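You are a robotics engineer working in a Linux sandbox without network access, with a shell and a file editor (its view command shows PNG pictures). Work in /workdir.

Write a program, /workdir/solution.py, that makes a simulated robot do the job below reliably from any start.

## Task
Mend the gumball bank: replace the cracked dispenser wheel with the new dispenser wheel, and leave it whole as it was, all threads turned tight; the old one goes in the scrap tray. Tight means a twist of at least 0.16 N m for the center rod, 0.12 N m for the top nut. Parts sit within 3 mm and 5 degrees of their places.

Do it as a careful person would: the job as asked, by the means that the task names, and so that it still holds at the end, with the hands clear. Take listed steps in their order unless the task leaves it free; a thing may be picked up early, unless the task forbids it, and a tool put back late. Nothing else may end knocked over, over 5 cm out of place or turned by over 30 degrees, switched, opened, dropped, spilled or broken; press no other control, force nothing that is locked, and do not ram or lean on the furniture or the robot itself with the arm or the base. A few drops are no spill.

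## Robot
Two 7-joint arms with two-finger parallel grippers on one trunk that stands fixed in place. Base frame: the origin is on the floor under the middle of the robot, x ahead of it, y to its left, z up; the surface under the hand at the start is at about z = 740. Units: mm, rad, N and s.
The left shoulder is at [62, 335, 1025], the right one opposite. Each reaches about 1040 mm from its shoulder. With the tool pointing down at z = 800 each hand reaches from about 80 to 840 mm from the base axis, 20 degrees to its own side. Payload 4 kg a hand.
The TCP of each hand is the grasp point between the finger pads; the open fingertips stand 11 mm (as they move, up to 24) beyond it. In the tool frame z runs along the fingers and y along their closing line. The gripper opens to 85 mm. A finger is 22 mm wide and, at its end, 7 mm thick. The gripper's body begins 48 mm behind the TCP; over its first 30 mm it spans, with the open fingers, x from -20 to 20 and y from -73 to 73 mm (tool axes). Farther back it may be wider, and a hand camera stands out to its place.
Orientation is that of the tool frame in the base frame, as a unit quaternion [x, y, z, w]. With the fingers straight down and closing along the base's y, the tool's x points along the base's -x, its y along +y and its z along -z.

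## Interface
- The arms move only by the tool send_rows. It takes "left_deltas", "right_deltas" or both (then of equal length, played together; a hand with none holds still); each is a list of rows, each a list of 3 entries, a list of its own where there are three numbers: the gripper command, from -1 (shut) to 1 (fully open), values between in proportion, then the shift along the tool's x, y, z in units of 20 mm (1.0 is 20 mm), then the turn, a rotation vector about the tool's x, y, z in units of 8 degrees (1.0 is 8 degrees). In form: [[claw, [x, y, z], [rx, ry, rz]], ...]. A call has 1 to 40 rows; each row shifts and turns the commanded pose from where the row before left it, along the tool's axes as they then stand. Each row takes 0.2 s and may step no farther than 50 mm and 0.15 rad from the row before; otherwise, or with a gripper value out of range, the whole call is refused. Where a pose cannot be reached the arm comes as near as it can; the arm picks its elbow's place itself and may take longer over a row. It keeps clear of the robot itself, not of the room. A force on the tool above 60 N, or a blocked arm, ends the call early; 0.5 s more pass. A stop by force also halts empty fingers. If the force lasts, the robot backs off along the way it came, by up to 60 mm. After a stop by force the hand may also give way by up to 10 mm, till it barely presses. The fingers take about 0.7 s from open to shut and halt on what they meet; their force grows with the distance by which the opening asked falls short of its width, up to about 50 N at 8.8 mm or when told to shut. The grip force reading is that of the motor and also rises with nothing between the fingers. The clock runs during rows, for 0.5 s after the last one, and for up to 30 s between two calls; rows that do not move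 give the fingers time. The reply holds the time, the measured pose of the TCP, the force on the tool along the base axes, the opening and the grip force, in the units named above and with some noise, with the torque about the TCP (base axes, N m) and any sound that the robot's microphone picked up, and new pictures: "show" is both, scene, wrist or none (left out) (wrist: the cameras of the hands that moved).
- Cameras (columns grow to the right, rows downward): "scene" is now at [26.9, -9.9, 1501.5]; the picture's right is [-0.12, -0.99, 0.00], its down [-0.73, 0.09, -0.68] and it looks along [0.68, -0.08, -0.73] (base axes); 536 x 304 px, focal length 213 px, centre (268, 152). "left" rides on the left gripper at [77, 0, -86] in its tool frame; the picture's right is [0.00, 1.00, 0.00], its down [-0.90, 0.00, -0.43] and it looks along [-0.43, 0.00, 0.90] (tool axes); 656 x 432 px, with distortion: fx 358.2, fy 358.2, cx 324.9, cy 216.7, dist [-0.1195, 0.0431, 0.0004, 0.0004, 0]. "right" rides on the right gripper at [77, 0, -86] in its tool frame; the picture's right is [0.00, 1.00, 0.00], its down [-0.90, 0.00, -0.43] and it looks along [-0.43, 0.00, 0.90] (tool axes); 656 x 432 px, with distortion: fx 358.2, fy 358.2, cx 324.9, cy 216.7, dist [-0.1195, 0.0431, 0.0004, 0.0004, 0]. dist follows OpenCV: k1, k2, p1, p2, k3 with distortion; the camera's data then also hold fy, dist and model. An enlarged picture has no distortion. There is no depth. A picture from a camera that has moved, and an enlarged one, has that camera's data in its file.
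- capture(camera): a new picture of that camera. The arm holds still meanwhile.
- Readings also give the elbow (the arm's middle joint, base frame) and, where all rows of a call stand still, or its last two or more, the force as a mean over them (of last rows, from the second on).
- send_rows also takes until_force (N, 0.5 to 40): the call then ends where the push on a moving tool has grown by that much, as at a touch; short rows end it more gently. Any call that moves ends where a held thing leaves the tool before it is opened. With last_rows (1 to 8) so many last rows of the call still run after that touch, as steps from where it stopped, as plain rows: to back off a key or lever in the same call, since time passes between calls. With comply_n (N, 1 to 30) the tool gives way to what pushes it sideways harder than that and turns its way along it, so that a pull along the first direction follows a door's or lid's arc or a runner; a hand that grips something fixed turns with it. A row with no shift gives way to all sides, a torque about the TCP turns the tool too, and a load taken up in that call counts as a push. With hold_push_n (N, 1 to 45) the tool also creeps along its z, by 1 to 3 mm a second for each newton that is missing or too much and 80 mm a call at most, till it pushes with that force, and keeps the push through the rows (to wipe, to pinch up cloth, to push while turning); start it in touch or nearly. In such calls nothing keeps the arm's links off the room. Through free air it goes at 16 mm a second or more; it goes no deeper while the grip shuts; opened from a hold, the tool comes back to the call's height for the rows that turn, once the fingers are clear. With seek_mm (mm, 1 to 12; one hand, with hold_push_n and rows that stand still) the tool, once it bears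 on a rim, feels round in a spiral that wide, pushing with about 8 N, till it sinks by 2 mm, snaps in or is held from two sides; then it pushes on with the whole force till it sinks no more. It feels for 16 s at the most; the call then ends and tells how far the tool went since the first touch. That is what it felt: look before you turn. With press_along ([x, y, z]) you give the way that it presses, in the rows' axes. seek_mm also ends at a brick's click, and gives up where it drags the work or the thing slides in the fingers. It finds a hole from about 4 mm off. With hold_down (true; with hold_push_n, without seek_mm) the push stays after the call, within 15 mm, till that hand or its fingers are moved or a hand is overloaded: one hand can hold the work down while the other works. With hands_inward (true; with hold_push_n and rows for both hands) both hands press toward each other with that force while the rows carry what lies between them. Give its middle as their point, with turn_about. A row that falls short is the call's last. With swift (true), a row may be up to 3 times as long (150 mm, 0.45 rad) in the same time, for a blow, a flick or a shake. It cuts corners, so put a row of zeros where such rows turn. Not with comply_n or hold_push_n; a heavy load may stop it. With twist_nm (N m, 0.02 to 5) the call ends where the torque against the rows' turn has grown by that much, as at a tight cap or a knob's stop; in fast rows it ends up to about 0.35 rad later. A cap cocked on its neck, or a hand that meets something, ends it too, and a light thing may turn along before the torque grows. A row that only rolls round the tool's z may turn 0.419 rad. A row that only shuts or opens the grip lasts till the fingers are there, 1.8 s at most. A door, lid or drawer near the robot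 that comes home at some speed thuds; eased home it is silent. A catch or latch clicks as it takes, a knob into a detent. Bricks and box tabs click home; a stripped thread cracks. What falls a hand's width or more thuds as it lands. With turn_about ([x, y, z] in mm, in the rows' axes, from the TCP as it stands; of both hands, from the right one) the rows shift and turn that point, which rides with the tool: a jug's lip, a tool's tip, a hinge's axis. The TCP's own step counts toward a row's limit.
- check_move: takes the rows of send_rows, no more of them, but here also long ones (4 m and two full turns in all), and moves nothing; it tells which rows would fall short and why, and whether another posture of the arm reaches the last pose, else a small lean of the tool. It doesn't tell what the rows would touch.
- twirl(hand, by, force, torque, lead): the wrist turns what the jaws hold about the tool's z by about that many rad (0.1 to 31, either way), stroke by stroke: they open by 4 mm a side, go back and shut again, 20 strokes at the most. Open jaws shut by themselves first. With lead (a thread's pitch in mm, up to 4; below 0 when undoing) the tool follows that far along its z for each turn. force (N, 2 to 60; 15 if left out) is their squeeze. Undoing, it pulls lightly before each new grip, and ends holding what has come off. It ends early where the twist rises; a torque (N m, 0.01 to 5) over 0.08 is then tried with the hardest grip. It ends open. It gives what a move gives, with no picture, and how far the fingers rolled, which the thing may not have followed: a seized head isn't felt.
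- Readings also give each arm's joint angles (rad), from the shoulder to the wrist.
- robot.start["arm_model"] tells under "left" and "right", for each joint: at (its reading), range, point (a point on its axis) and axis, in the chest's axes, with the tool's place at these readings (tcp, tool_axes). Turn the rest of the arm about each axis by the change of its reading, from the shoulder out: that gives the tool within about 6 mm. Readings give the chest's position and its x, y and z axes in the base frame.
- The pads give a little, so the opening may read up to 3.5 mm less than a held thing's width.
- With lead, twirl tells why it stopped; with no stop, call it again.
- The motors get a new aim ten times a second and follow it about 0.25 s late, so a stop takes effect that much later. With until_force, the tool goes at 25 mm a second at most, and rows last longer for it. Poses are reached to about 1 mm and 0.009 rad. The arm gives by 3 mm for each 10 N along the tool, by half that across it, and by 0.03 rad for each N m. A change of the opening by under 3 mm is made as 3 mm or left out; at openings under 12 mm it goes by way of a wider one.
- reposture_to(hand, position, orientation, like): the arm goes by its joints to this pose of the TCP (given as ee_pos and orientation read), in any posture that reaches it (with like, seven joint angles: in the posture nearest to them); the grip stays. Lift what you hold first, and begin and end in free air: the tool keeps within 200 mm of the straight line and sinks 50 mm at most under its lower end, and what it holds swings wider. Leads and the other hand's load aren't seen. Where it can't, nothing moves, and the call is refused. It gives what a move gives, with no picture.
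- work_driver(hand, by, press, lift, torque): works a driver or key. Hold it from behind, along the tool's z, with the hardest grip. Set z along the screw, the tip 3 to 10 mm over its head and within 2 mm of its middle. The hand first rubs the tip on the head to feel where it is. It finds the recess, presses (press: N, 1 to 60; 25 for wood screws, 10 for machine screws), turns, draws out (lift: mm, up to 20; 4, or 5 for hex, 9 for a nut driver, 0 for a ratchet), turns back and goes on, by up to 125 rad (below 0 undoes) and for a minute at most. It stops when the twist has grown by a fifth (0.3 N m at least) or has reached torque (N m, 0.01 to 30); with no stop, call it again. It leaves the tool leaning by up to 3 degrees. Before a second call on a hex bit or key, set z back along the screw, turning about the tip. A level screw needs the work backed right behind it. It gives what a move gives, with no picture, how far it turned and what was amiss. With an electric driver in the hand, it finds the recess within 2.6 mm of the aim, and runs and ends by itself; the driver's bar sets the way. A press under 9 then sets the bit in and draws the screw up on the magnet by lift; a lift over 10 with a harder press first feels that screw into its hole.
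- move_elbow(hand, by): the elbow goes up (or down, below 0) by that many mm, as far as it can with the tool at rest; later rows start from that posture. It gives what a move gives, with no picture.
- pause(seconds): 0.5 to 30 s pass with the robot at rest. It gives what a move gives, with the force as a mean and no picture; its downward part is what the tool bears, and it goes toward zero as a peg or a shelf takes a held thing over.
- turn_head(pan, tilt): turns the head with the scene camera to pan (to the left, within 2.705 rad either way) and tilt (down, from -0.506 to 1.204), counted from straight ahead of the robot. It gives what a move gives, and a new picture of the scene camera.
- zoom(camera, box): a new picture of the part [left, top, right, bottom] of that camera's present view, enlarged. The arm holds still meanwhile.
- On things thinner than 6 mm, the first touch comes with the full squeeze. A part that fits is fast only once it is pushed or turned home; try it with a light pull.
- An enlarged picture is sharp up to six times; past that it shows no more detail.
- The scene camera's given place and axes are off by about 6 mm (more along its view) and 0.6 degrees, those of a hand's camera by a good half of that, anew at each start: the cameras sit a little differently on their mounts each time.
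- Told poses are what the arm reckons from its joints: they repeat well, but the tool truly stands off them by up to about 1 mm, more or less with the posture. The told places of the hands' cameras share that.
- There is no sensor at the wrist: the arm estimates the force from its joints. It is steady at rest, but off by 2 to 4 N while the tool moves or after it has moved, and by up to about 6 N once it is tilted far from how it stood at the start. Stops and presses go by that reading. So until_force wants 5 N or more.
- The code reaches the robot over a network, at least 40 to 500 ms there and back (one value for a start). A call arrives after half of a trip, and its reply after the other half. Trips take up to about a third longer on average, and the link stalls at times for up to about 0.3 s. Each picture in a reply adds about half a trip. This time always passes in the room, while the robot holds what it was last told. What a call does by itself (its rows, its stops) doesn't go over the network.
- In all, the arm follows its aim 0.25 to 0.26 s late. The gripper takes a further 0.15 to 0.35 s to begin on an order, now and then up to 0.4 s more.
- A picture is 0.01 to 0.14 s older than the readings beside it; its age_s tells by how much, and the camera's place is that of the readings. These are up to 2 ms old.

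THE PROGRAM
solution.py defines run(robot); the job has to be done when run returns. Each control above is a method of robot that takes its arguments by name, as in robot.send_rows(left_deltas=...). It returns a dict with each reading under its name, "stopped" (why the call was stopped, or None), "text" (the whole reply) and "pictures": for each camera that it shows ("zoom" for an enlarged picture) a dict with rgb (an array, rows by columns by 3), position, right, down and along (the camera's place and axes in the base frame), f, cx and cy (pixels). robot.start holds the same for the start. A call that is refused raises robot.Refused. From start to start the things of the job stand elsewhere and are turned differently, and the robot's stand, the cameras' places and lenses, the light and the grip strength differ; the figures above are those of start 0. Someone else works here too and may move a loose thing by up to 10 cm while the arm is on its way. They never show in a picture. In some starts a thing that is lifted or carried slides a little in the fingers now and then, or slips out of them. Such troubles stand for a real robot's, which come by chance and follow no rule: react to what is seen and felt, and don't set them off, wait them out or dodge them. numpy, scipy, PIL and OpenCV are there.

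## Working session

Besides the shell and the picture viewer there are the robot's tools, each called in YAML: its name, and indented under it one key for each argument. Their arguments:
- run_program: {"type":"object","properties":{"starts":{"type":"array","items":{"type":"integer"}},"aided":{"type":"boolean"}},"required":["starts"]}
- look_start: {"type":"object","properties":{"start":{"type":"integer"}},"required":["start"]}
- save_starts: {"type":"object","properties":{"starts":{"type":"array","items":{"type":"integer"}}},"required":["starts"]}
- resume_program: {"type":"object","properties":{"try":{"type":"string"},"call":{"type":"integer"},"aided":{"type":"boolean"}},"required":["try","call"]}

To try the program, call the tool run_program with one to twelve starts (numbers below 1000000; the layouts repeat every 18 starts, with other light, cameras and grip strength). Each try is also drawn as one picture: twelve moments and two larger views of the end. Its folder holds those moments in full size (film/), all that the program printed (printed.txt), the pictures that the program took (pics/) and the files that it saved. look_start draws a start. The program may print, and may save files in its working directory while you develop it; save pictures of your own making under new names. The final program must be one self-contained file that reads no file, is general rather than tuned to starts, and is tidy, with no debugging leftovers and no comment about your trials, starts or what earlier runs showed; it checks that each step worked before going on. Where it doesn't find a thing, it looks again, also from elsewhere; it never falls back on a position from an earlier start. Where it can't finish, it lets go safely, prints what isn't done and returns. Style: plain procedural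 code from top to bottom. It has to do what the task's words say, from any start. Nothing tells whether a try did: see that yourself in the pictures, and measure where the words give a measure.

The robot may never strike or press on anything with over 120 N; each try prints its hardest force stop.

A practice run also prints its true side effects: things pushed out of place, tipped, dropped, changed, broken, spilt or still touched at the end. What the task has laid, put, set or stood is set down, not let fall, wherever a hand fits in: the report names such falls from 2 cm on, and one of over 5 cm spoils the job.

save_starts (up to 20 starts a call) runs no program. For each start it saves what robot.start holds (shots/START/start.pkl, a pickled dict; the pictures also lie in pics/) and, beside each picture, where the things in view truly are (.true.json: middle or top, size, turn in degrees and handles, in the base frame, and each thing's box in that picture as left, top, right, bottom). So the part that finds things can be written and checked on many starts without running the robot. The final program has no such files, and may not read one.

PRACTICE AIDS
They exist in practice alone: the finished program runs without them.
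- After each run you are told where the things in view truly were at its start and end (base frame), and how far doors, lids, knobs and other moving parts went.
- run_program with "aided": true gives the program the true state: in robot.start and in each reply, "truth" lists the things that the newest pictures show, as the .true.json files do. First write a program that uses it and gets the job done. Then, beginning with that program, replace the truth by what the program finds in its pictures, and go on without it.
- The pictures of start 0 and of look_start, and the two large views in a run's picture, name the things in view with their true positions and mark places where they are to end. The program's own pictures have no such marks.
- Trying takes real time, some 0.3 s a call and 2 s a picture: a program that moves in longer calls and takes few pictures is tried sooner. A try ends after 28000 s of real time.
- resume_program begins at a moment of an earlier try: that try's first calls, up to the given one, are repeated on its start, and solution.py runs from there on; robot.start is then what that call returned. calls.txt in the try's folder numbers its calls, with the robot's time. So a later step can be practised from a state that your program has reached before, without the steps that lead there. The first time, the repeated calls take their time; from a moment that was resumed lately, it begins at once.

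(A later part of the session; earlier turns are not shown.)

```bash
cd /workdir && ls && wc -l src/*.py && cat src/a_head.py src/b_vision.py
```

```text
dev
pics
runs
shots
solution.py
src
start0
truth.txt
   76 src/a_head.py
  352 src/b_vision.py
  204 src/c_motion.py
  276 src/d_look.py
  359 src/e_job.py
 1267 total
"""Mends the gumball bank: takes it apart, swaps the dispenser wheel and builds it up again.

Units are mm, rad and N. A pose is a pair (position, 3 x 3 rotation) in the base frame.
A part's own frame has its origin in the middle of its foot and z up its axis.
"""
from functools import lru_cache
from types import SimpleNamespace

import cv2
import numpy as np
from scipy import ndimage
from scipy.optimize import least_squares
from scipy.spatial.transform import Rotation

# Half sections (radius, height), anticlockwise. A third entry marks a corner that shows no crease.
SECTION = {
    'stand': [(0, 0), (74, 0), (74, 8), (62.5, 9.5), (52, 92), (52.4, 92, 0), (52.4, 99), (47, 99), (47, 92, 0),
              (40, 92), (40, 82, 0), (5, 82, 0), (5, 128, 0), (3, 129, 0), (3, 138.7, 0), (2, 140), (0, 140)],
    'wheel': [(5.5, 0), (38.5, 0), (38.5, 8), (13, 8), (13, 20), (5.5, 20)],
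    'cone': [(5.6, 0), (25.9, 0), (25.9, 2), (13, 5), (13, 15), (5.5, 15)],
    'star': [(5.6, 0), (12, 0), (12, 11.5), (5.5, 11.5)],
    'rod': [(0, 0), (10.5, 0), (10.5, 12.8), (5, 17), (5, 39), (12.9, 39), (12.9, 54), (11.9, 55), (5, 55),
            (4, 61.7), (3, 62, 0), (3, 96.3, 0), (2, 97.5), (0, 97.5)],
    'globe': [(0, 0), (44.3, 0), (45, 6, 0), (50, 22, 0), (52.4, 41, 0), (48.6, 60, 0), (38, 75.5, 0),
              (24.5, 86.3), (24.5, 102), (22, 102), (22, 87, 0), (0, 87, 0)],
    'collar': [(16.4, 0), (19.5, 0), (20.7, 1.5), (20.7, 6), (27.45, 6), (27.45, 16), (16.4, 16)],
    'lid': [(3.7, 0), (14, 0), (15.5, 1.5), (15.5, 6), (26.45, 6), (26.45, 15), (19, 18.7, 0), (8, 20, 0), (3.7, 20)],
    'nut': [(0, 0), (12.85, 0), (12.9, 12), (10.8, 15, 0), (5, 16.7, 0), (0, 17, 0)],
}
WHEEL_HOLES = SimpleNamespace(ring=26.0, radius=9.35, top=8.0)
STAR_ARMS = SimpleNamespace(root=12.0, end=27.0, half=2.2, height=2.4)
TRAY = SimpleNamespace(half=(70.0, 65.0), wall=3.0, floor=4.0, height=30.0, colour=(-0.13, 0.57, -0.63))
MAP = SimpleNamespace(corner=(0.0, -900.0), step=5.0, shape=(230, 360))


def describe(label, shape, seat, width, tips, colour, period=None):
    """Seat: its foot's height in the bank. Width and tips: the grip, and the fingertips' height over the foot.

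    Colour: its tint against the table's. Period: the turn after which it looks the same, if it is not round.
    """
    return SimpleNamespace(label=label, shape=shape, seat=seat, width=width, tips=tips, colour=colour, period=period,
                           radius=STAR_ARMS.end if shape == 'star' else max(c[0] for c in SECTION[shape]),
                           height=max(c[1] for c in SECTION[shape]))


PARTS = {
    'old': describe('cracked wheel', 'wheel', 82, 26, 9.5, (0.17, 0.17, -0.09), 2 * np.pi / 3),
    'new': describe('new wheel', 'wheel', 82, 26, 9.5, (0.45, 0.13, 0.08), 2 * np.pi / 3),
    'cone': describe('baffle cone', 'cone', 102, 26, 6.3, (-0.22, 0.75, 0.0)),
    'star': describe('stirrer star', 'star', 117, 24, 5.2, (0.08, 0.21, -0.65), np.pi / 2),
    'rod': describe('center rod', 'rod', 129.5, 26, 38, (0.05, 0.12, 0.03)),
    'globe': describe('clear globe', 'globe', 93, 49.5, 90.5, (0.0, 0.03, 0.03)),
    'collar': describe('neck collar', 'collar', 189, 55, 6, (-0.58, 0.13, 0.07)),
    'lid': describe('domed lid', 'lid', 199, 53, 7.5, (-0.17, -0.47, 0.32)),
    'nut': describe('top nut', 'nut', 219.3, 26, 2.8, (-0.35, 0.31, -0.65)),
}
ABOVE_WHEEL = ('cone', 'star', 'rod', 'globe', 'collar', 'lid', 'nut')
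TWIST = {'rod': 0.26, 'nut': 0.22}      # N m asked of the wrist, with a margin over what counts as tight
PITCH = 1.0                             # of both threads
THREAD = 6.0                            # a threaded part stands this much over its seat before it bites
POST = 140.0                            # height of the stand's stud over the table
SIDE = {'left': 1, 'right': -1}
DOWN = np.diag([-1.0, 1.0, -1.0])       # the tool's axes with the fingers straight down
UP = np.array([0.0, 0.0, 1.0])
STILL = [0, 0, 0]

# What is known of the robot and the room; filled in as the job goes on.
state = SimpleNamespace()


class Trouble(Exception):
    """A step has not worked."""


class Dropped(Trouble):
    """The held part has left the fingers."""


# ---------------------------------------------------------------- geometry

def rot(vector):
    return Rotation.from_rotvec(vector).as_matrix()


def rot_z(angle):
    return rot([0, 0, angle])


def rotvec(matrix):
    return Rotation.from_matrix(matrix).as_rotvec()


def norm(vector):
    return float(np.linalg.norm(vector))


def wrap(angle, period=2 * np.pi):
    return (angle + period / 2) % period - period / 2


def compose(a, b):
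    return a[0] + a[1] @ b[0], a[1] @ b[1]


def invert(a):
    return -a[1].T @ a[0], a[1].T


def nudged(pose, change):
    """The pose shifted and turned along its own axes."""
    return compose(pose, (np.asarray(change[:3], float), rot(change[3:])))


def upright(xy, z, yaw=0.0):
    return np.array([xy[0], xy[1], z], float), rot_z(yaw)


def yaw_of(pose):
    return float(np.arctan2(pose[1][1, 0] - pose[1][0, 1], pose[1][0, 0] + pose[1][1, 1]))


def fingertip(width):
    """How far the fingertips stand beyond the TCP at this opening."""
    return float(np.interp(width, [26, 40, 55, 70, 85], [24, 22.6, 20, 16.3, 11.2]))


# ---------------------------------------------------------------- fitting shapes to pictures

def project(view, points):
    """Pixels of points; those behind the camera land far outside the picture."""
    local = (np.asarray(points, float) - view.pose[0]) @ view.pose[1]
    depth = np.maximum(local[..., 2], 1e-3)
    x, y = local[..., 0] / depth, local[..., 1] / depth
    if view.dist is not None:
        k1, k2, p1, p2, k3 = view.dist
        r2 = np.minimum(x * x + y * y, 2.0)
        gain = 1 + r2 * (k1 + r2 * (k2 + r2 * k3))
        x, y = x * gain + 2 * p1 * x * y + p2 * (r2 + 2 * x * x), y * gain + p1 * (r2 + 2 * y * y) + 2 * p2 * x * y
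    return np.stack([view.cx + view.fx * x, view.cy + view.fy * y], -1)


def sample(image, pixels):
    flat = np.clip(pixels, -9999, 9999).astype(np.float32).reshape(len(pixels), -1, 2)
    values = cv2.remap(image, flat, None, cv2.INTER_LINEAR, borderMode=cv2.BORDER_REPLICATE)
    return values.reshape(pixels.shape[:-1] + image.shape[2:])


def in_picture(view, pixels, margin=4):
    height, width = view.rgb.shape[:2]
    return (pixels >= margin).all(-1) & (pixels[..., 0] < width - margin) & (pixels[..., 1] < height - margin - 4)


def make_view(picture, correction=np.zeros(6), fingers=None, blur=1.4):
    """A picture with its corrected camera, its colour gradients and their noise level."""
    axes = np.column_stack([picture['right'], picture['down'], picture['along']])
    told = np.array(picture['position'], float), Rotation.from_matrix(axes).as_matrix()
    view = SimpleNamespace(rgb=picture['rgb'], told=told, pose=nudged(told, correction), fingers=fingers,
                           fx=picture['f'], fy=picture.get('fy', picture['f']), cx=picture['cx'],
                           cy=picture['cy'], dist=picture.get('dist'))
    smooth = cv2.GaussianBlur(np.sqrt(view.rgb.astype(np.float32) + 4), (0, 0), blur)
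    view.gx, view.gy = cv2.Sobel(smooth, -1, 1, 0), cv2.Sobel(smooth, -1, 0, 1)
    view.noise = max(float(np.percentile(np.linalg.norm(view.gx, axis=2), 40)), 0.05)
    return view


def edge_strength(view, gx, gy, nx, ny):
    """Contrast across a line with normal (nx, ny), in units of the picture's noise."""
    across = np.linalg.norm(gx * nx + gy * ny, axis=-1)
    along = np.linalg.norm(gx * ny - gy * nx, axis=-1)
    return np.maximum(across - along, 0) / view.noise


@lru_cache(None)
def solid(shape):
    """The half section as a mask of quarter millimetres, shrunk a little."""
    corners = np.array([corner[:2] for corner in SECTION[shape]], float)
    corners[corners[:, 0] == 0, 0] = -2
    mask = np.zeros((600, 320), np.uint8)
    cv2.fillPoly(mask, [np.round(corners * 4 + [0, 4]).astype(np.int32)], 1)
    return cv2.erode(mask, np.ones((3, 3), np.uint8)) > 0


def circle(radius, z, centre=(0, 0)):
    angles = np.linspace(0, 2 * np.pi, int(np.clip(radius * 3, 16, 96)), endpoint=False)
    cos, sin = np.cos(angles), np.sin(angles)
    return (np.column_stack([centre[0] + radius * cos, centre[1] + radius * sin, np.full_like(cos, z)]),
            np.column_stack([-sin, cos, 0 * cos]))


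def line(a, b):
    a, b = np.array(a, float), np.array(b, float)
    count = max(1, int(norm(b - a) / 2))
    return a + np.outer((np.arange(count) + 0.5) / count, b - a), np.tile((b - a) / norm(b - a), (count, 1))


def tray_outline():
    """The outer and inner edges of the tray's rim."""
    pieces = []
    for x, y in (TRAY.half, np.subtract(TRAY.half, TRAY.wall)):
        for sign in (-1, 1):
            pieces.append(line((8 - x, sign * y, TRAY.height), (x - 8, sign * y, TRAY.height)))
            pieces.append(line((sign * x, 8 - y, TRAY.height), (sign * x, y - 8, TRAY.height)))
    return np.vstack([piece[0] for piece in pieces]), np.vstack([piece[1] for piece in pieces])


def outline(shape, eye, turned):
    """Creases and silhouettes of a shape for an eye in its own frame, as points and tangents.

    Holes and arms are included only if it is known how the shape is turned.
    """
    if shape == 'tray':
        return tray_outline()
    corners = SECTION[shape]
    rz = np.array([corner[:2] for corner in corners], float)
    step = np.roll(rz, -1, 0) - rz
    normals = np.column_stack([step[:, 1], -step[:, 0]])
    distance, bearing = np.hypot(eye[0], eye[1]) + 1e-6, np.arctan2(eye[1], eye[0])
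    pieces = []
    for i, (r, z) in enumerate(rz):
        if r == 0:
            continue
        points, tangents = circle(r, z)
        towards = np.column_stack([points[:, :2] @ eye[:2] / r - r, np.full(len(points), eye[2] - z)])
        before, after = towards @ normals[i - 1] > 0, towards @ normals[i] > 0
        keep = before != after if len(corners[i]) == 3 else before | after
        pieces.append((points[keep], tangents[keep]))
        if normals[i, 0] > 0:
            cosine = (r - normals[i, 1] / normals[i, 0] * (eye[2] - z)) / distance
            for angle in bearing + np.arccos(cosine) * np.array([-1, 1]) if abs(cosine) < 1 else ():
                ends = [(a * np.cos(angle), a * np.sin(angle), b) for a, b in (rz[i], rz[i] + step[i])]
                pieces.append(line(*ends))
    if turned and shape == 'wheel':
        for angle in np.arange(3) * 2 * np.pi / 3:
            centre = WHEEL_HOLES.ring * np.cos(angle), WHEEL_HOLES.ring * np.sin(angle)
            pieces.append(circle(WHEEL_HOLES.radius, WHEEL_HOLES.top if eye[2] > 0 else 0, centre))
    if turned and shape == 'star':
        for turn in map(rot_z, np.arange(4) * np.pi / 2):
            for y in (-STAR_ARMS.half, STAR_ARMS.half):
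                pieces.append(line(turn @ [STAR_ARMS.root, y, STAR_ARMS.height],
                                   turn @ [STAR_ARMS.end, y, STAR_ARMS.height]))
    return np.vstack([piece[0] for piece in pieces]), np.vstack([piece[1] for piece in pieces])


def unhidden(view, points, bodies):
    """Which points the camera sees past the bodies (shape, pose) and past its own fingers."""
    rays = view.pose[0] - points
    rays /= np.linalg.norm(rays, axis=1, keepdims=True)
    path = points[:, None] + rays[:, None] * (0.8 * np.arange(1, 64) ** 1.25)[:, None]
    hidden = np.zeros(len(points), bool)
    for shape, pose in bodies:
        local = (path - pose[0]) @ pose[1]
        column = np.minimum(np.hypot(local[..., 0], local[..., 1]) * 4 + 0.5, 319).astype(int)
        row = np.clip(local[..., 2] * 4 + 4.5, 0, 599).astype(int)
        hidden |= solid(shape)[row, column].any(1)
    if view.fingers:
        tool, width = view.fingers
        path = view.pose[0] - rays[:, None] * np.arange(60, 150, 2.0)[:, None]
        nearer = np.arange(60, 150, 2.0) < np.linalg.norm(view.pose[0] - points, axis=1)[:, None]
        x, y, z = np.moveaxis((path - tool[0]) @ tool[1], -1, 0)
        pads = (abs(x) < 12.5) & (abs(abs(y) - width / 2 - 9) < 9.5) & (z < fingertip(width) + 1.5)
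        links = (abs(x) < 22) & (abs(y) > width / 2) & (z < fingertip(width) - 36)
        hidden |= ((pads | links) & nearer).any(1)
    return ~hidden


def visible_edges(view, group, pose, others=(), turned=False):
    """Edge points and tangents, in the frame of the pose, of a group of (shape, height) on one axis."""
    eye = (view.pose[0] - pose[0]) @ pose[1]
    bodies = [(shape, nudged(pose, [0, 0, z, 0, 0, 0])) for shape, z in group if shape in SECTION] + list(others)
    found = [outline(shape, eye - [0, 0, z], turned) for shape, z in group]
    points = np.vstack([piece[0] + [0, 0, z] for piece, (_, z) in zip(found, group)])
    tangents = np.vstack([piece[1] for piece in found])
    keep = unhidden(view, points @ pose[1].T + pose[0], bodies)
    return points[keep], tangents[keep]


def edge_pixels(view, points, tangents, pose):
    """Where edge points lie in the picture, and the edges' normals there."""
    pixels = project(view, points @ pose[1].T + pose[0])
    along = project(view, (points + 0.2 * tangents) @ pose[1].T + pose[0]) - pixels
    along /= np.linalg.norm(along, axis=1, keepdims=True) + 1e-9
    return pixels, along[:, ::-1] * [1, -1]


def pixels_per_mm(view, point):
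    return view.fx / max((point - view.pose[0]) @ view.pose[1][:, 2], 20)


def scan(view, group, pose, shifts, step, others=(), turned=False):
    """How well the outline matches the picture at each shift (base axes) of the pose, from 0 to 1."""
    points, tangents = visible_edges(view, group, pose, others, turned)
    if len(points) < 15:
        return np.zeros(len(shifts))
    thin = slice(None, None, 1 + len(points) // 200)
    points, tangents = points[thin], tangents[thin]
    normals = edge_pixels(view, points, tangents, pose)[1]
    direction = np.round(np.arctan2(normals[:, 1], normals[:, 0]) / np.pi * 8).astype(int) % 8
    slack = max(1, round(step * pixels_per_mm(view, pose[0]) / 2))
    maps = view.__dict__.setdefault('maps', {})
    if slack not in maps:
        layers = [edge_strength(view, view.gx, view.gy, np.float32(np.cos(a)), np.float32(np.sin(a)))
                  for a in np.arange(8) * np.pi / 8]
        layers = [cv2.blur(cv2.dilate(layer ** 2 / (layer ** 2 + 16), np.ones((2 * slack - 1,) * 2)), (3, 3))
                  for layer in layers]
        maps[slack] = np.array([layer - 0.7 * cv2.blur(layer, (8 * slack + 9,) * 2) for layer in layers])
    pixels = project(view, (points @ pose[1].T + pose[0])[None] + shifts[:, None])
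    inside = in_picture(view, pixels)
    column, row = np.moveaxis(np.where(inside[..., None], pixels + 0.5, 0).astype(int), -1, 0)
    return (maps[slack][direction, row, column] * inside).sum(1) / np.maximum(inside.sum(1), 0.7 * len(points))


def grid(reach, step):
    """Level shifts up to reach either way."""
    ticks = np.arange(-round(reach / step), round(reach / step) + 1) * step
    return np.array([(x, y, 0.0) for x in ticks for y in ticks])


def refine(view, group, pose, freedom, others=(), turned=False):
    """Draws the outline onto the picture's edges. Freedom: how far each of the pose's six numbers may go.

    Gives the pose and the share of the outline that then lies on an edge.
    """
    freedom, change, share = np.array(freedom, float), np.zeros(6), 0.0
    facets = 1.0 if group[0][0] in ('globe', 'tray') else 0.4
    for index, reach in enumerate(np.maximum((1.5, 1.0, 0.7, 0.5, 0.4, 0.4), facets)):
        now = nudged(pose, change)
        if index % 2 == 0:
            points, tangents = visible_edges(view, group, now, others, turned)
        pixels, normals = edge_pixels(view, points, tangents, now)
        inside = in_picture(view, pixels)
        if inside.sum() < 15:
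            return pose, 0.0
        points, tangents, pixels, normals = points[inside], tangents[inside], pixels[inside], normals[inside]
        width = max(reach * pixels_per_mm(view, now[0] + now[1] @ points.mean(0)), 1 + reach)
        offsets = np.linspace(-2 * width, 2 * width, 41)
        probes = pixels[:, None] + normals[:, None] * offsets[:, None]
        strength = edge_strength(view, sample(view.gx, probes), sample(view.gy, probes),
                                 normals[:, 0, None, None], normals[:, 1, None, None])
        left, middle, right = strength[:, :-2], strength[:, 1:-1], strength[:, 2:]
        merit = (middle > left) * (middle >= right) * middle ** 2 / (middle ** 2 + 16)
        best = np.arange(len(points)), np.argmax(merit * np.exp(-0.5 * (offsets[1:-1] / width) ** 2), 1)
        bend = np.minimum(left[best] - 2 * middle[best] + right[best], -1e-6)
        miss = offsets[1:-1][best[1]] + np.clip((left[best] - right[best]) / (2 * bend), -1, 1) * width / 10
        share = float(np.mean((merit[best] > 0.3) & (abs(miss) < width)))
        slopes = np.zeros((len(points), 6))
        for axis in np.flatnonzero(freedom):
            trial = nudged(pose, change + np.eye(6)[axis] * 1e-3)
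            slopes[:, axis] = ((project(view, points @ trial[1].T + trial[0]) - pixels) * normals).sum(1) * 1e3
        slopes *= freedom
        prior, step = change / np.maximum(freedom, 1e-9), np.zeros(6)
        for _ in range(4):
            weight = merit[best] / (1 + ((miss - slopes @ step) / (0.5 * width)) ** 2) / width ** 2
            step = np.linalg.solve(slopes.T @ (slopes * weight[:, None]) + np.eye(6),
                                   slopes.T @ (weight * miss) - prior)
        change = change + step * freedom
    return nudged(pose, change), share


def search(view, group, poses, centre, reach, step, others=(), turned=False):
    """The best matches of a group, lying as in one of the poses, anywhere near the centre: (score, pose)."""
    tile = grid(10 * step, step)
    found = []
    for shift in grid(max(reach - 10 * step, 0), 20 * step):
        for position, rotation in poses:
            pose = np.array([centre[0], centre[1], position[2]]) + shift, rotation
            if in_picture(view, project(view, pose[0]), -10 * step * pixels_per_mm(view, pose[0])):
                scores = scan(view, group, pose, tile, step, others, turned)
                found.append((float(scores.max()), (pose[0] + tile[scores.argmax()], rotation)))
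    best = []
    for score, pose in sorted(found, key=lambda match: -match[0]):
        if all(norm(pose[0] - other[0]) > 25 for _, other in best):
            best.append((score, pose))
    return best[:6]


def log_colour(rgb):
    return np.log(np.asarray(rgb, np.float32) + 6)


def tint(colour):
    """Brightness, red against green and blue against green, of a log colour."""
    return np.stack([colour.mean(-1), colour[..., 0] - colour[..., 1], colour[..., 2] - colour[..., 1]], -1)


def cell(xy):
    """Row and column of places in the table's map."""
    index = np.round((np.asarray(xy)[..., :2] - MAP.corner) / MAP.step).astype(int)
    return tuple(np.moveaxis(np.clip(index, 0, np.subtract(MAP.shape, 1)), -1, 0))


def bare_table(view, height, near):
    """A map of the smooth, evenly coloured surface that lies round the place near."""
    xy = np.moveaxis(np.indices(MAP.shape), 0, -1) * MAP.step + MAP.corner
    pixels = project(view, np.dstack([xy, np.full(MAP.shape, height)]))
    colour = sample(tint(log_colour(cv2.GaussianBlur(view.rgb, (0, 0), 1.2))), pixels)
    rough = sample(np.sqrt((view.gx ** 2 + view.gy ** 2).sum(2)), pixels) > max(6 * view.noise, 1.5)
    around = abs(np.linalg.norm(xy - near, axis=2) - 200) < 70
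    unlike = np.linalg.norm((colour - np.median(colour[around], 0)) / [0.7, 0.11, 0.11], axis=2) > 1
    labels = ndimage.label(ndimage.binary_opening(~(rough | unlike) & in_picture(view, pixels), iterations=2))[0]
    bare = labels == np.bincount(labels[around & (labels > 0)], minlength=1).argmax()
    return ndimage.binary_closing(bare)


@lru_cache(None)
def body_points(shape):
    """Points spread through the inside of a shape."""
    if shape == 'tray':
        return grid(45, 15) + UP * TRAY.floor
    rows, columns = np.nonzero(ndimage.binary_erosion(solid(shape), iterations=3))
    picks = np.searchsorted(np.cumsum(columns), (np.arange(80) + 0.5) / 80 * columns.sum())
    angles = np.arange(80) * 2.4
    return np.column_stack([columns[picks] * np.cos(angles), columns[picks] * np.sin(angles), rows[picks] - 4]) / 4


def likeness(view, shape, pose, colour):
    """From 0 to 1: how well the colour there, against the table round it, is the one expected."""
    points = body_points(shape) @ pose[1].T + pose[0]
    middle = points.mean(0)
    reach = np.linalg.norm(points - middle, axis=1).max() + (35 if shape == 'tray' else 15)
    around = np.vstack([circle(reach + more, state.table, middle)[0] for more in (0, 15)])
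    tints = []
    for pixels in (project(view, points), project(view, around)):
        pixels = pixels[in_picture(view, pixels)]
        if len(pixels) < 10:
            return 0.0
        tints.append(np.median(tint(log_colour(sample(view.rgb, pixels[None])[0])), 0))
    spread = np.array([0.3, 0.08, 0.08]) + 0.4 * np.abs(colour) * [0, 1, 1]
    return float(np.exp(-0.25 * np.sum(((tints[0] - tints[1] - colour) / spread) ** 2)))
```

```bash
cd /workdir && cat src/c_motion.py src/d_look.py
```

```text
# ---------------------------------------------------------------- moving the arms

def note(reply):
    state.readings.update(reply)
    return reply


def tool_pose(hand):
    return (np.array(state.readings[hand + '_ee_pos'], float),
            Rotation.from_quat(state.readings[hand + '_orientation']).as_matrix())


def grip_width(hand):
    return state.readings[hand + '_grip_width']


def usable_yaw(hand, yaw):
    """The same direction, counted from the middle of the wrist's range."""
    return SIDE[hand] * 2.6 + wrap(yaw - SIDE[hand] * 2.6)


def lean_and_yaw(hand, rotation):
    """Splits a tool's rotation into its lean from straight down and its turn about the vertical."""
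    axis = np.cross(-UP, rotation[:, 2])
    lean = axis / max(norm(axis), 1e-9) * np.arctan2(norm(axis), -rotation[2, 2])
    return lean, usable_yaw(hand, yaw_of((None, rot(-lean) @ rotation @ DOWN)))


def pointing_down(position, yaw, lean=np.zeros(3)):
    return np.array(position, float), rot(lean) @ rot_z(yaw) @ DOWN


def blend(hand, a, b, share):
    (lean_a, yaw_a), (lean_b, yaw_b) = lean_and_yaw(hand, a[1]), lean_and_yaw(hand, b[1])
    return pointing_down(a[0] + share * (b[0] - a[0]), yaw_a + share * (yaw_b - yaw_a),
                         lean_a + share * (lean_b - lean_a))


def raised(pose, height):
    return pose[0] + UP * height, pose[1]


def within_reach(hand, pose):
    """The pose, leant about the fingertips or the held part's foot as far as the arm's length demands."""
    arm = state.arms[hand]
    pivot = compose(pose, arm.load.pose)[0] if arm.load else pose[0] + 20 * pose[1][:, 2]
    axis = np.cross(pose[0] - arm.shoulder, UP)
    for angle in np.radians(np.arange(0, 35, 0.5)):
        turn = rot(axis / norm(axis) * angle)
        leant = pivot + turn @ (pose[0] - pivot), turn @ pose[1]
        if norm(leant[0] - arm.hand_length * leant[1][:, 2] - arm.shoulder) < arm.length - 12:
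            break
    return leant


def row(hand, shift=STILL, turn=STILL):
    claw = float(np.clip(state.arms[hand].opening / 42.5 - 1, -1, 1))
    return [claw, (np.array(shift) / 20).tolist(), (np.degrees(turn) / 8).tolist()]


def rows_through(hand, poses, step, start=None):
    """Rows that lead from the commanded pose through the poses, none longer than step."""
    rows, here = [], start or state.arms[hand].aim
    for pose in poses:
        origin, turn = here[0], rotvec(here[1].T @ pose[1])
        count = max(1, int(np.ceil(max(norm(pose[0] - origin) / step, norm(turn) / 0.145))))
        for _ in range(count):
            shift = here[1].T @ (pose[0] - origin) / count
            rows.append(row(hand, shift, turn / count))
            here = nudged(here, np.r_[shift, turn / count])
    return rows


def roll_rows(hand, angle, advance=0.0):
    count = int(abs(angle) / 0.41) + 1
    return [row(hand, [0, 0, advance / count], [0, 0, angle / count])] * count


def after_rows(pose, rows):
    for _, shift, turn in rows:
        pose = nudged(pose, np.r_[np.array(shift) * 20, np.radians(turn) * 8])
    return pose


def forget_aim(hand):
    state.arms[hand].aim, state.arms[hand].moves = tool_pose(hand), 0


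def send(hand, rows, free=True, **options):
    """Plays rows and keeps track of the commanded pose. Tells whether a touch ended them.

    After a move through free air the tracked pose is drawn toward the measured one.
    """
    arm, stopped = state.arms[hand], None
    for first in range(0, len(rows), 40):
        stopped = note(state.robot.send_rows(**{hand + '_deltas': rows[first:first + 40]}, **options))['stopped']
        arm.aim = after_rows(arm.aim, rows[first:first + 40])
        if stopped:
            break
    error = compose(invert(arm.aim), tool_pose(hand))
    if stopped or 'hold_push_n' in options or norm(error[0]) > 5 or norm(rotvec(error[1])) > 0.05:
        forget_aim(hand)
    elif free:
        arm.moves += 1
        arm.aim = nudged(arm.aim, np.r_[error[0], rotvec(error[1])] * max(1 / arm.moves, 0.25))
    if arm.load and ('left the tool' in (stopped or '') or grip_width(hand) < arm.load.width - 5):
        state.places[arm.load.name] = upright(compose(tool_pose(hand), arm.load.pose)[0], state.table)
        label, arm.load = PARTS[arm.load.name].label, None
        raise Dropped(f'the {label} slipped out of the fingers')
    if stopped and not options:
        raise Trouble(f'the {hand} arm was stopped: {stopped}')
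    return bool(stopped)


def move(hand, *poses, step=25.0):
    send(hand, rows_through(hand, poses, step) + [row(hand)])


def feel_to(hand, *poses, force=6.0, step=2.0):
    """Moves on till something is touched; tells whether it was."""
    return send(hand, rows_through(hand, poses, step), free=False, until_force=force)


def set_opening(hand, opening):
    if abs(opening - state.arms[hand].opening) > 0.5:
        state.arms[hand].opening = opening
        send(hand, [row(hand)], free=False)


# ---------------------------------------------------------------- keeping clear of things

def discs(name, pose):
    """Level discs (x, y, radius, bottom, top) that cover a part."""
    part, tilt = PARTS[name], norm(pose[1][:2, 2])
    centres = pose[0] + np.outer(np.linspace(0, part.height, 2 + int(part.height / 30)), pose[1][:, 2])
    return [(x, y, part.radius, z - part.radius * tilt, z + part.radius * tilt) for x, y, z in centres]


def obstacles(but=None):
    """Discs that cover the bank, the loose parts, the tray and whatever else stands on the table."""
    found = [(*state.bank, radius, 0, state.table + top) for radius, top in ((82, 80), (55, 100), (6, POST))]
    for name in state.stack:
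        found += discs(name, seat_pose(name)) if name != but else []
    for name, pose in state.places.items():
        found += discs(name, pose) if name != but else []
    if state.tray and but != 'tray':
        found.append((*state.tray[0][:2], norm(TRAY.half), 0, state.table + TRAY.height))
    return np.array(found + [(x, y, 0, 0, state.table + 270) for x, y in state.clutter])


def gaps(hand, pose, things):
    """Level and vertical gaps between each piece of the hand, with its load, and each of the things."""
    arm = state.arms[hand]
    half = (arm.load.width if arm.load else arm.opening) / 2
    balls = [(0, 0, -100, 50), (82, 0, -98, 38), (0, 0, -190, 55), (0, 0, -290, 70)]
    for y in (-1, 1):
        balls += [(0, y * (half + 6), fingertip(2 * half) - 11, 11), (0, y * (half + 14), -20, 17),
                  (0, y * (half / 2 + 27), -58, 26)]
    balls = np.array(balls, float)
    own = [(x, y, r, z - r, 0) for (x, y, z), r in zip(balls[:, :3] @ pose[1].T + pose[0], balls[:, 3])]
    own = np.array(own + (discs(arm.load.name, compose(pose, arm.load.pose)) if arm.load else []))[:, None]
    level = np.linalg.norm(own[..., :2] - things[:, :2], axis=2) - own[..., 2] - things[:, 2]
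    return level, own[..., 3] - things[:, 4]


def clearance(hand, pose, things):
    level, vertical = gaps(hand, pose, things)
    return float(np.maximum(level, vertical).min())


def travel(hand, target):
    """Goes to a pose, passing over whatever is in the way and no higher than that takes."""
    arm, things = state.arms[hand], obstacles()
    distance = norm((target[0] - arm.aim[0])[:2])
    turn = abs(lean_and_yaw(hand, target[1])[1] - lean_and_yaw(hand, arm.aim[1])[1])
    shares = np.linspace(0, 1, 2 + int(max(distance / 20, turn / 0.14)))
    poses = [blend(hand, arm.aim, target, share) for share in shares]
    heights = np.full(len(poses), min(arm.aim[0][2], target[0][2]))
    heights[[0, -1]] = arm.aim[0][2], target[0][2]
    if distance > 12 or turn > 0.15:
        for index, pose in enumerate(poses):
            level, vertical = gaps(hand, pose, things)
            heights[index] = max(heights[index], pose[0][2] + 12 - vertical[level < 25].min(initial=999))
    fall = np.abs(np.subtract.outer(shares, shares)) * max(distance, 60 * turn)
    heights = (heights - 1.2 * fall).max(1)
    poses = [raised(pose, height - pose[0][2]) for pose, height in zip(poses, heights)] + [target]
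    poses = [within_reach(hand, pose) for pose in poses]
    poses = [pose for pose, before in zip(poses[:-1], [arm.aim] + poses)
             if norm(pose[0] - before[0]) + 100 * norm(rotvec(before[1].T @ pose[1])) > 2] + poses[-1:]
    move(hand, *poses, step=36 if arm.load else 48)
    if norm(tool_pose(hand)[0] - poses[-1][0]) > 8:
        raise Trouble(f'the {hand} arm cannot reach {np.round(target[0])}')


def rest(hand):
    """Takes a hand up and aside, out of the head camera's view of the table."""
    shoulder, aim = state.arms[hand].shoulder, state.arms[hand].aim
    target = pointing_down(shoulder + [220, SIDE[hand] * 115, 95], SIDE[hand] * np.pi / 2)
    if state.bank is None:
        move(hand, *[blend(hand, aim, target, share) for share in (0.25, 0.5, 0.75, 1)], step=48)
    else:
        travel(hand, target)


# ---------------------------------------------------------------- looking

def look(camera, centre=None, radius=None):
    """A view from a camera: all of it, or enlarged round a ball."""
    if camera == 'scene':
        whole, correction, fingers = state.scene, state.scene_correction, None
    else:
        arm = state.arms[camera]
        whole, correction, fingers = arm.camera, arm.correction, (tool_pose(camera), grip_width(camera))
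        whole.pose = nudged(compose(tool_pose(camera), arm.mount), correction)
    if centre is None:
        return make_view(state.robot.capture(camera=camera)['pictures'][camera], correction, fingers, 1.0)
    size = np.array(whole.rgb.shape[1::-1])
    half = size * np.clip(radius * pixels_per_mm(whole, centre) / size[1], 1 / 12, 0.5)
    middle = np.clip(project(whole, centre), half, size - half)
    box = np.r_[np.ceil(middle - half), np.floor(middle + half)].astype(int).tolist()
    picture = state.robot.zoom(camera=camera, box=box)['pictures']['zoom']
    return make_view(picture, correction, fingers, 1.4 if radius < 100 else 1.0)


def look_at(hand, name, pose):
    part = PARTS[name]
    return look(hand, pose[0] + pose[1][:, 2] * part.height / 2, np.hypot(part.radius, part.height / 3) + 10)


def seat_pose(name):
    return upright(state.bank, state.table + PARTS[name].seat, state.yaws.get(PARTS[name].shape, 0.0))


def bank_group(names):
    return [('stand', 0)] + [(PARTS[name].shape, PARTS[name].seat) for name in names]


def convincing(shape, share):
    """Whether enough of an outline was found; the clear globe and the mirroring steel show less of theirs."""
    return share > {'globe': 0.3, 'rod': 0.45, 'stand': 0.45, 'tray': 0.5}.get(shape, 0.6)


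def fit_part(view, name, pose, freedom, others=(), reach=8):
    """Fits a part near a pose. Gives its pose, or None if it is not there."""
    part = PARTS[name]
    group, shifts = [(part.shape, 0)], grid(reach, 1.0)
    pose = pose[0] + shifts[scan(view, group, pose, shifts, 1.0, others).argmax()], pose[1]
    if part.period:
        turns = np.linspace(-0.5, 0.5, 40, endpoint=False) * part.period
        shifts = grid(1, 1.0)
        scores = [scan(view, group, (pose[0], pose[1] @ rot_z(turn)), shifts, 1.0, others, True).max()
                  for turn in turns]
        pose = pose[0], pose[1] @ rot_z(turns[np.argmax(scores)])
    freedom = list(freedom) + [0.05 if part.period else 0]
    pose, share = refine(view, group, pose, freedom, others, bool(part.period))
    return pose if convincing(part.shape, share) else None


def calibrate(hand, group, pose, top):
    """Finds how a hand's camera really sits, from views of one upright thing as the wrist turns and shifts.

    Gives the thing's place, or None if it was not seen well in each view.
    """
    arm, sightings = state.arms[hand], []
    set_opening(hand, 85)
    for yaw, shift in ((1.6, (0, 0, 55)), (1.6, (-45, 0, 25)), (0.4, (0, 0, 0)), (1.6, (0, 0, 0)),
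                       (3.2, (0, 0, 0)), (4.7, (0, 0, 0)), (4.7, (0, 0, 55))):
        travel(hand, pointing_down(pose[0] + UP * (top + 36) + shift, SIDE[hand] * yaw))
        reach = 10 if sightings else 22
        view = look(hand, pose[0] + UP * (top - 20), 38 + reach)
        shifts = grid(reach, 1.5)
        guess = pose[0] + shifts[scan(view, group, pose, shifts, 1.5).argmax()], pose[1]
        seen, share = refine(view, group, guess, [3, 3, 6, 0.01, 0.01, 0])
        if not convincing(group[0][0], share):
            return None
        pose = upright(seen[0], pose[0][2]) if not sightings else pose
        mark = seen[0] + seen[1][:, 2] * (top - 15)
        sightings.append((view.told, tool_pose(hand)[0], (mark - view.pose[0]) @ view.pose[1]))

    def misfit(x):
        """x: the camera's correction, the thing's shift and the lean of the true tool from the told one."""
        errors = [x[:3] / 4, x[3:6] / 0.007, x[8:10] / 0.003]
        for told, tcp, seen in sightings:
            camera = nudged(told, x[:6])
            mark = pose[0] + [x[6], x[7], top - 15]
            expected = (tcp + rot([x[8], x[9], 0]) @ (mark - tcp) - camera[0]) @ camera[1]
            errors.append((expected[:2] / expected[2] - seen[:2] / seen[2]) * norm(seen) / 0.1)
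            errors.append([(norm(expected) / norm(seen) - 1) / 0.003])
        return np.concatenate(errors)

    solution = least_squares(misfit, np.zeros(10), x_scale='jac')
    if np.sqrt(np.mean(solution.fun ** 2)) > 4:
        return None
    arm.correction = solution.x[:6]
    return pose[0][:2] + solution.x[6:8]


def turn_head(pan, tilt):
    picture = note(state.robot.turn_head(pan=pan, tilt=tilt))['pictures']['scene']
    state.scene = make_view(picture, state.scene_correction, blur=0.9)


def lying_poses(shape):
    """Ways in which a thing may stand on the table, as far as they look different from afar."""
    period, count = {'wheel': (2 * np.pi / 3, 4), 'star': (np.pi / 2, 6), 'tray': (np.pi / 2, 9)}.get(shape, (0, 1))
    return [upright((0, 0), state.table, period * index / count) for index in range(count)]


def candidates(view, shape, colour, centre, reach):
    """Where in a view a thing of this shape and colour may be, best first."""
    step = float(np.clip(2.5 / pixels_per_mm(view, np.r_[centre[:2], state.table]), 2.5, 5))
    matches = search(view, [(shape, 0)], lying_poses(shape), centre, reach, step, turned=True)
    rated = [(score * likeness(view, shape, pose, colour), pose) for score, pose in matches]
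    least = 0.06 if shape == 'globe' else 0.12
    return [pose for score, pose in sorted(rated, key=lambda match: -match[0]) if score > least]


def survey():
    """Finds the bank, the new wheel and the tray with the head camera, and maps the table."""
    for hand in SIDE:
        rest(hand)
    ahead = np.array([620.0, 0.0, state.table])
    group = bank_group(['globe', 'collar', 'lid', 'nut'])
    for pan, tilt in ((0, 0.95), (0.3, 0.9), (-0.3, 0.9), (0, 0.75)):
        turn_head(pan, tilt)
        view = look('scene', ahead + [0, 500 * pan, 0], 420)
        banks = search(view, group, [upright(ahead, state.table)], ahead, 560, 5.0)
        wheels = candidates(view, 'wheel', PARTS['new'].colour, ahead, 660)
        trays = candidates(view, 'tray', TRAY.colour, ahead, 660)
        if banks and banks[0][0] > 0.32 and wheels and trays:
            break
    else:
        raise Trouble('the bank, the new wheel and the tray were not all found')
    state.bank, state.tray, state.places['new'] = banks[0][1][0][:2], trays[0], wheels[0]
    map_table()


def map_table():
    """Maps the room on the table, and the rims of whatever stands there besides the job's things."""
    bare = bare_table(state.scene, state.table, state.bank)
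    xy = np.moveaxis(np.indices(MAP.shape), 0, -1) * MAP.step + MAP.corner
    eye = state.scene.pose[0]
    known = [(state.bank, height, 115) for height in range(0, 241, 20)]
    known += [(state.tray[0][:2], 15, 140), (state.places['new'][0][:2], 10, 60)]
    hull = cv2.convexHull(np.argwhere(bare)[:, ::-1].astype(np.int32))
    top = cv2.fillConvexPoly(np.zeros(MAP.shape, np.uint8), hull, 1) > 0
    for place, height, radius in known:
        shadow = eye[:2] + (place - eye[:2]) * (eye[2] - state.table) / (eye[2] - state.table - height)
        bare |= top & (np.linalg.norm(xy - shadow, axis=2) < radius)
    clutter = ndimage.binary_opening(ndimage.binary_erosion(top, iterations=5) & ~bare, iterations=3)
    state.clutter = xy[clutter & ~ndimage.binary_erosion(clutter)][::3]
    state.room = ndimage.distance_transform_edt(top & ~clutter) * MAP.step


def find_bank(hand):
    """Measures the bank's axis and height, and on the way how the hand's camera sits."""
    nut = PARTS['nut']
    group = [(name, PARTS[name].seat) for name in ('nut', 'lid', 'collar')]
    for _ in range(3):
        place = calibrate(hand, group, upright(state.bank, state.table), nut.seat + nut.height)
        if place is not None:
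            break
        search_bank(hand)
    else:
        raise Trouble('the bank could not be measured')
    shift = np.r_[place - state.bank, 0]
    state.bank = place
    state.scene_correction[:3] += shift @ state.scene.pose[1]
    state.scene.pose = nudged(state.scene.told, state.scene_correction)
    state.tray = state.tray[0] + shift, state.tray[1]
    state.places['new'] = state.places['new'][0] + shift, state.places['new'][1]
    map_table()
    rise = touch_top(hand, nut.seat + nut.height)
    if abs(rise) > 8:
        raise Trouble('the top nut was not felt where it was seen')
    state.table += rise
    arm = state.arms[hand]
    arm.correction[:3] += (0, 0, -rise) @ arm.mount[1]


def touch_top(hand, height):
    """Feels the top of the bank with the shut fingertips; tells how far it lies over the height expected."""
    pose = pointing_down([*state.bank, state.table + height + fingertip(0)], SIDE[hand] * np.pi / 2)
    travel(hand, raised(pose, 14))
    set_opening(hand, 0)
    for _ in range(2):
        touched = feel_to(hand, raised(pose, -10), step=1.5)
        rise = tool_pose(hand)[0][2] - pose[0][2] if touched else np.inf
        if rise < 2:
            break
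    move(hand, raised(pose, 18))
    set_opening(hand, 85)
    return rise


def search_bank(hand):
    """Finds the bank again with the head camera."""
    move(hand, within_reach(hand, raised(state.arms[hand].aim, max(0, state.table + 300 - tool_pose(hand)[0][2]))))
    rest(hand)
    pose = upright(state.bank, state.table)
    view = look('scene', pose[0] + UP * 100, 260)
    banks = search(view, bank_group(state.stack), [pose], pose[0], 200, 4.0)
    if not banks or banks[0][0] < 0.25:
        raise Trouble('the bank was not found again')
    state.bank = banks[0][1][0][:2]


def stack_top():
    return state.table + max([POST] + [PARTS[name].seat + PARTS[name].height for name in state.stack])


def see_on_bank(hand, name):
    """Looks from just above for a part at its seat. Gives its pose, or None."""
    others = [(shape, upright(state.bank, state.table + z))
              for shape, z in bank_group([other for other in state.stack if other not in (name, 'globe')])]
    view = look_at(hand, name, seat_pose(name))
    return fit_part(view, name, seat_pose(name), [2, 2, 0.3, 0.003, 0.003], others, 4)


def measure_axis(hand):
    """Measures the bank's axis anew from the stand or, once it is in, the rod. Tells whether that was seen."""
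    if 'rod' in state.stack:
        seen = see_on_bank(hand, state.stack[-1])
        exact = state.stack[-1] in ('rod', 'nut')
    else:
        pose, group = upright(state.bank, state.table), [('stand', 0)]
        others = [(PARTS[name].shape, seat_pose(name)) for name in state.stack]
        view, shifts = look(hand, pose[0] + UP * 110, 58), grid(5, 1.0)
        pose = pose[0] + shifts[scan(view, group, pose, shifts, 1.0, others).argmax()], pose[1]
        seen, share = refine(view, group, pose, [2, 2, 0.2, 0, 0, 0], others)
        seen, exact = seen if convincing('stand', share) else None, True
    if seen and (exact or norm(seen[0][:2] - state.bank) > 3):
        state.bank = seen[0][:2]
    return seen is not None


def hover_over_bank(hand, yaw):
    """Brings the open hand over the bank and makes sure where the bank is."""
    for _ in range(3):
        travel(hand, pointing_down([*state.bank, stack_top() + 38], yaw))
        before = state.bank
        if not measure_axis(hand):
            search_bank(hand)
        elif norm(state.bank - before) < 2:
            return
    raise Trouble('the bank was not seen as it should be')


def see_load(hand):
    """Measures how the held part sits in the fingers."""
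    load = state.arms[hand].load
    pose = compose(tool_pose(hand), load.pose)
    seen = fit_part(look_at(hand, load.name, pose), load.name, pose, [3, 3, 3, 0.05, 0.05], reach=6)
    if seen:
        load.pose = compose(invert(tool_pose(hand)), seen)
    return seen is not None


def search_table(hand, name):
    """Looks for a loose part that is not where it was: from over that place, then from farther off."""
    part, last = PARTS[name], state.places.pop(name)
    yaw = SIDE[hand] * np.pi / 2
    try:
        for shift, height, reach in (((0, 0), 260, 170), ((-120, 0), 330, 300), ((-60, -200), 330, 300),
                                     ((-60, 200), 330, 300)):
            place = last[0][:2] + shift
            place[0] = max(place[0], 280)
            travel(hand, pointing_down([*place, state.table + height], yaw))
            for pose in candidates(look(hand), part.shape, part.colour, place, reach)[:3]:
                if any(norm((pose[0] - other[0])[:2]) < 20 for other in state.places.values()):
                    continue
                seen = fit_part(look_at(hand, name, pose), name, pose, [3, 3, 2, 0.02, 0.02])
                if seen:
                    last = seen
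                    return
        raise Trouble(f'the {part.label} was not found')
    finally:
        state.places[name] = last
```

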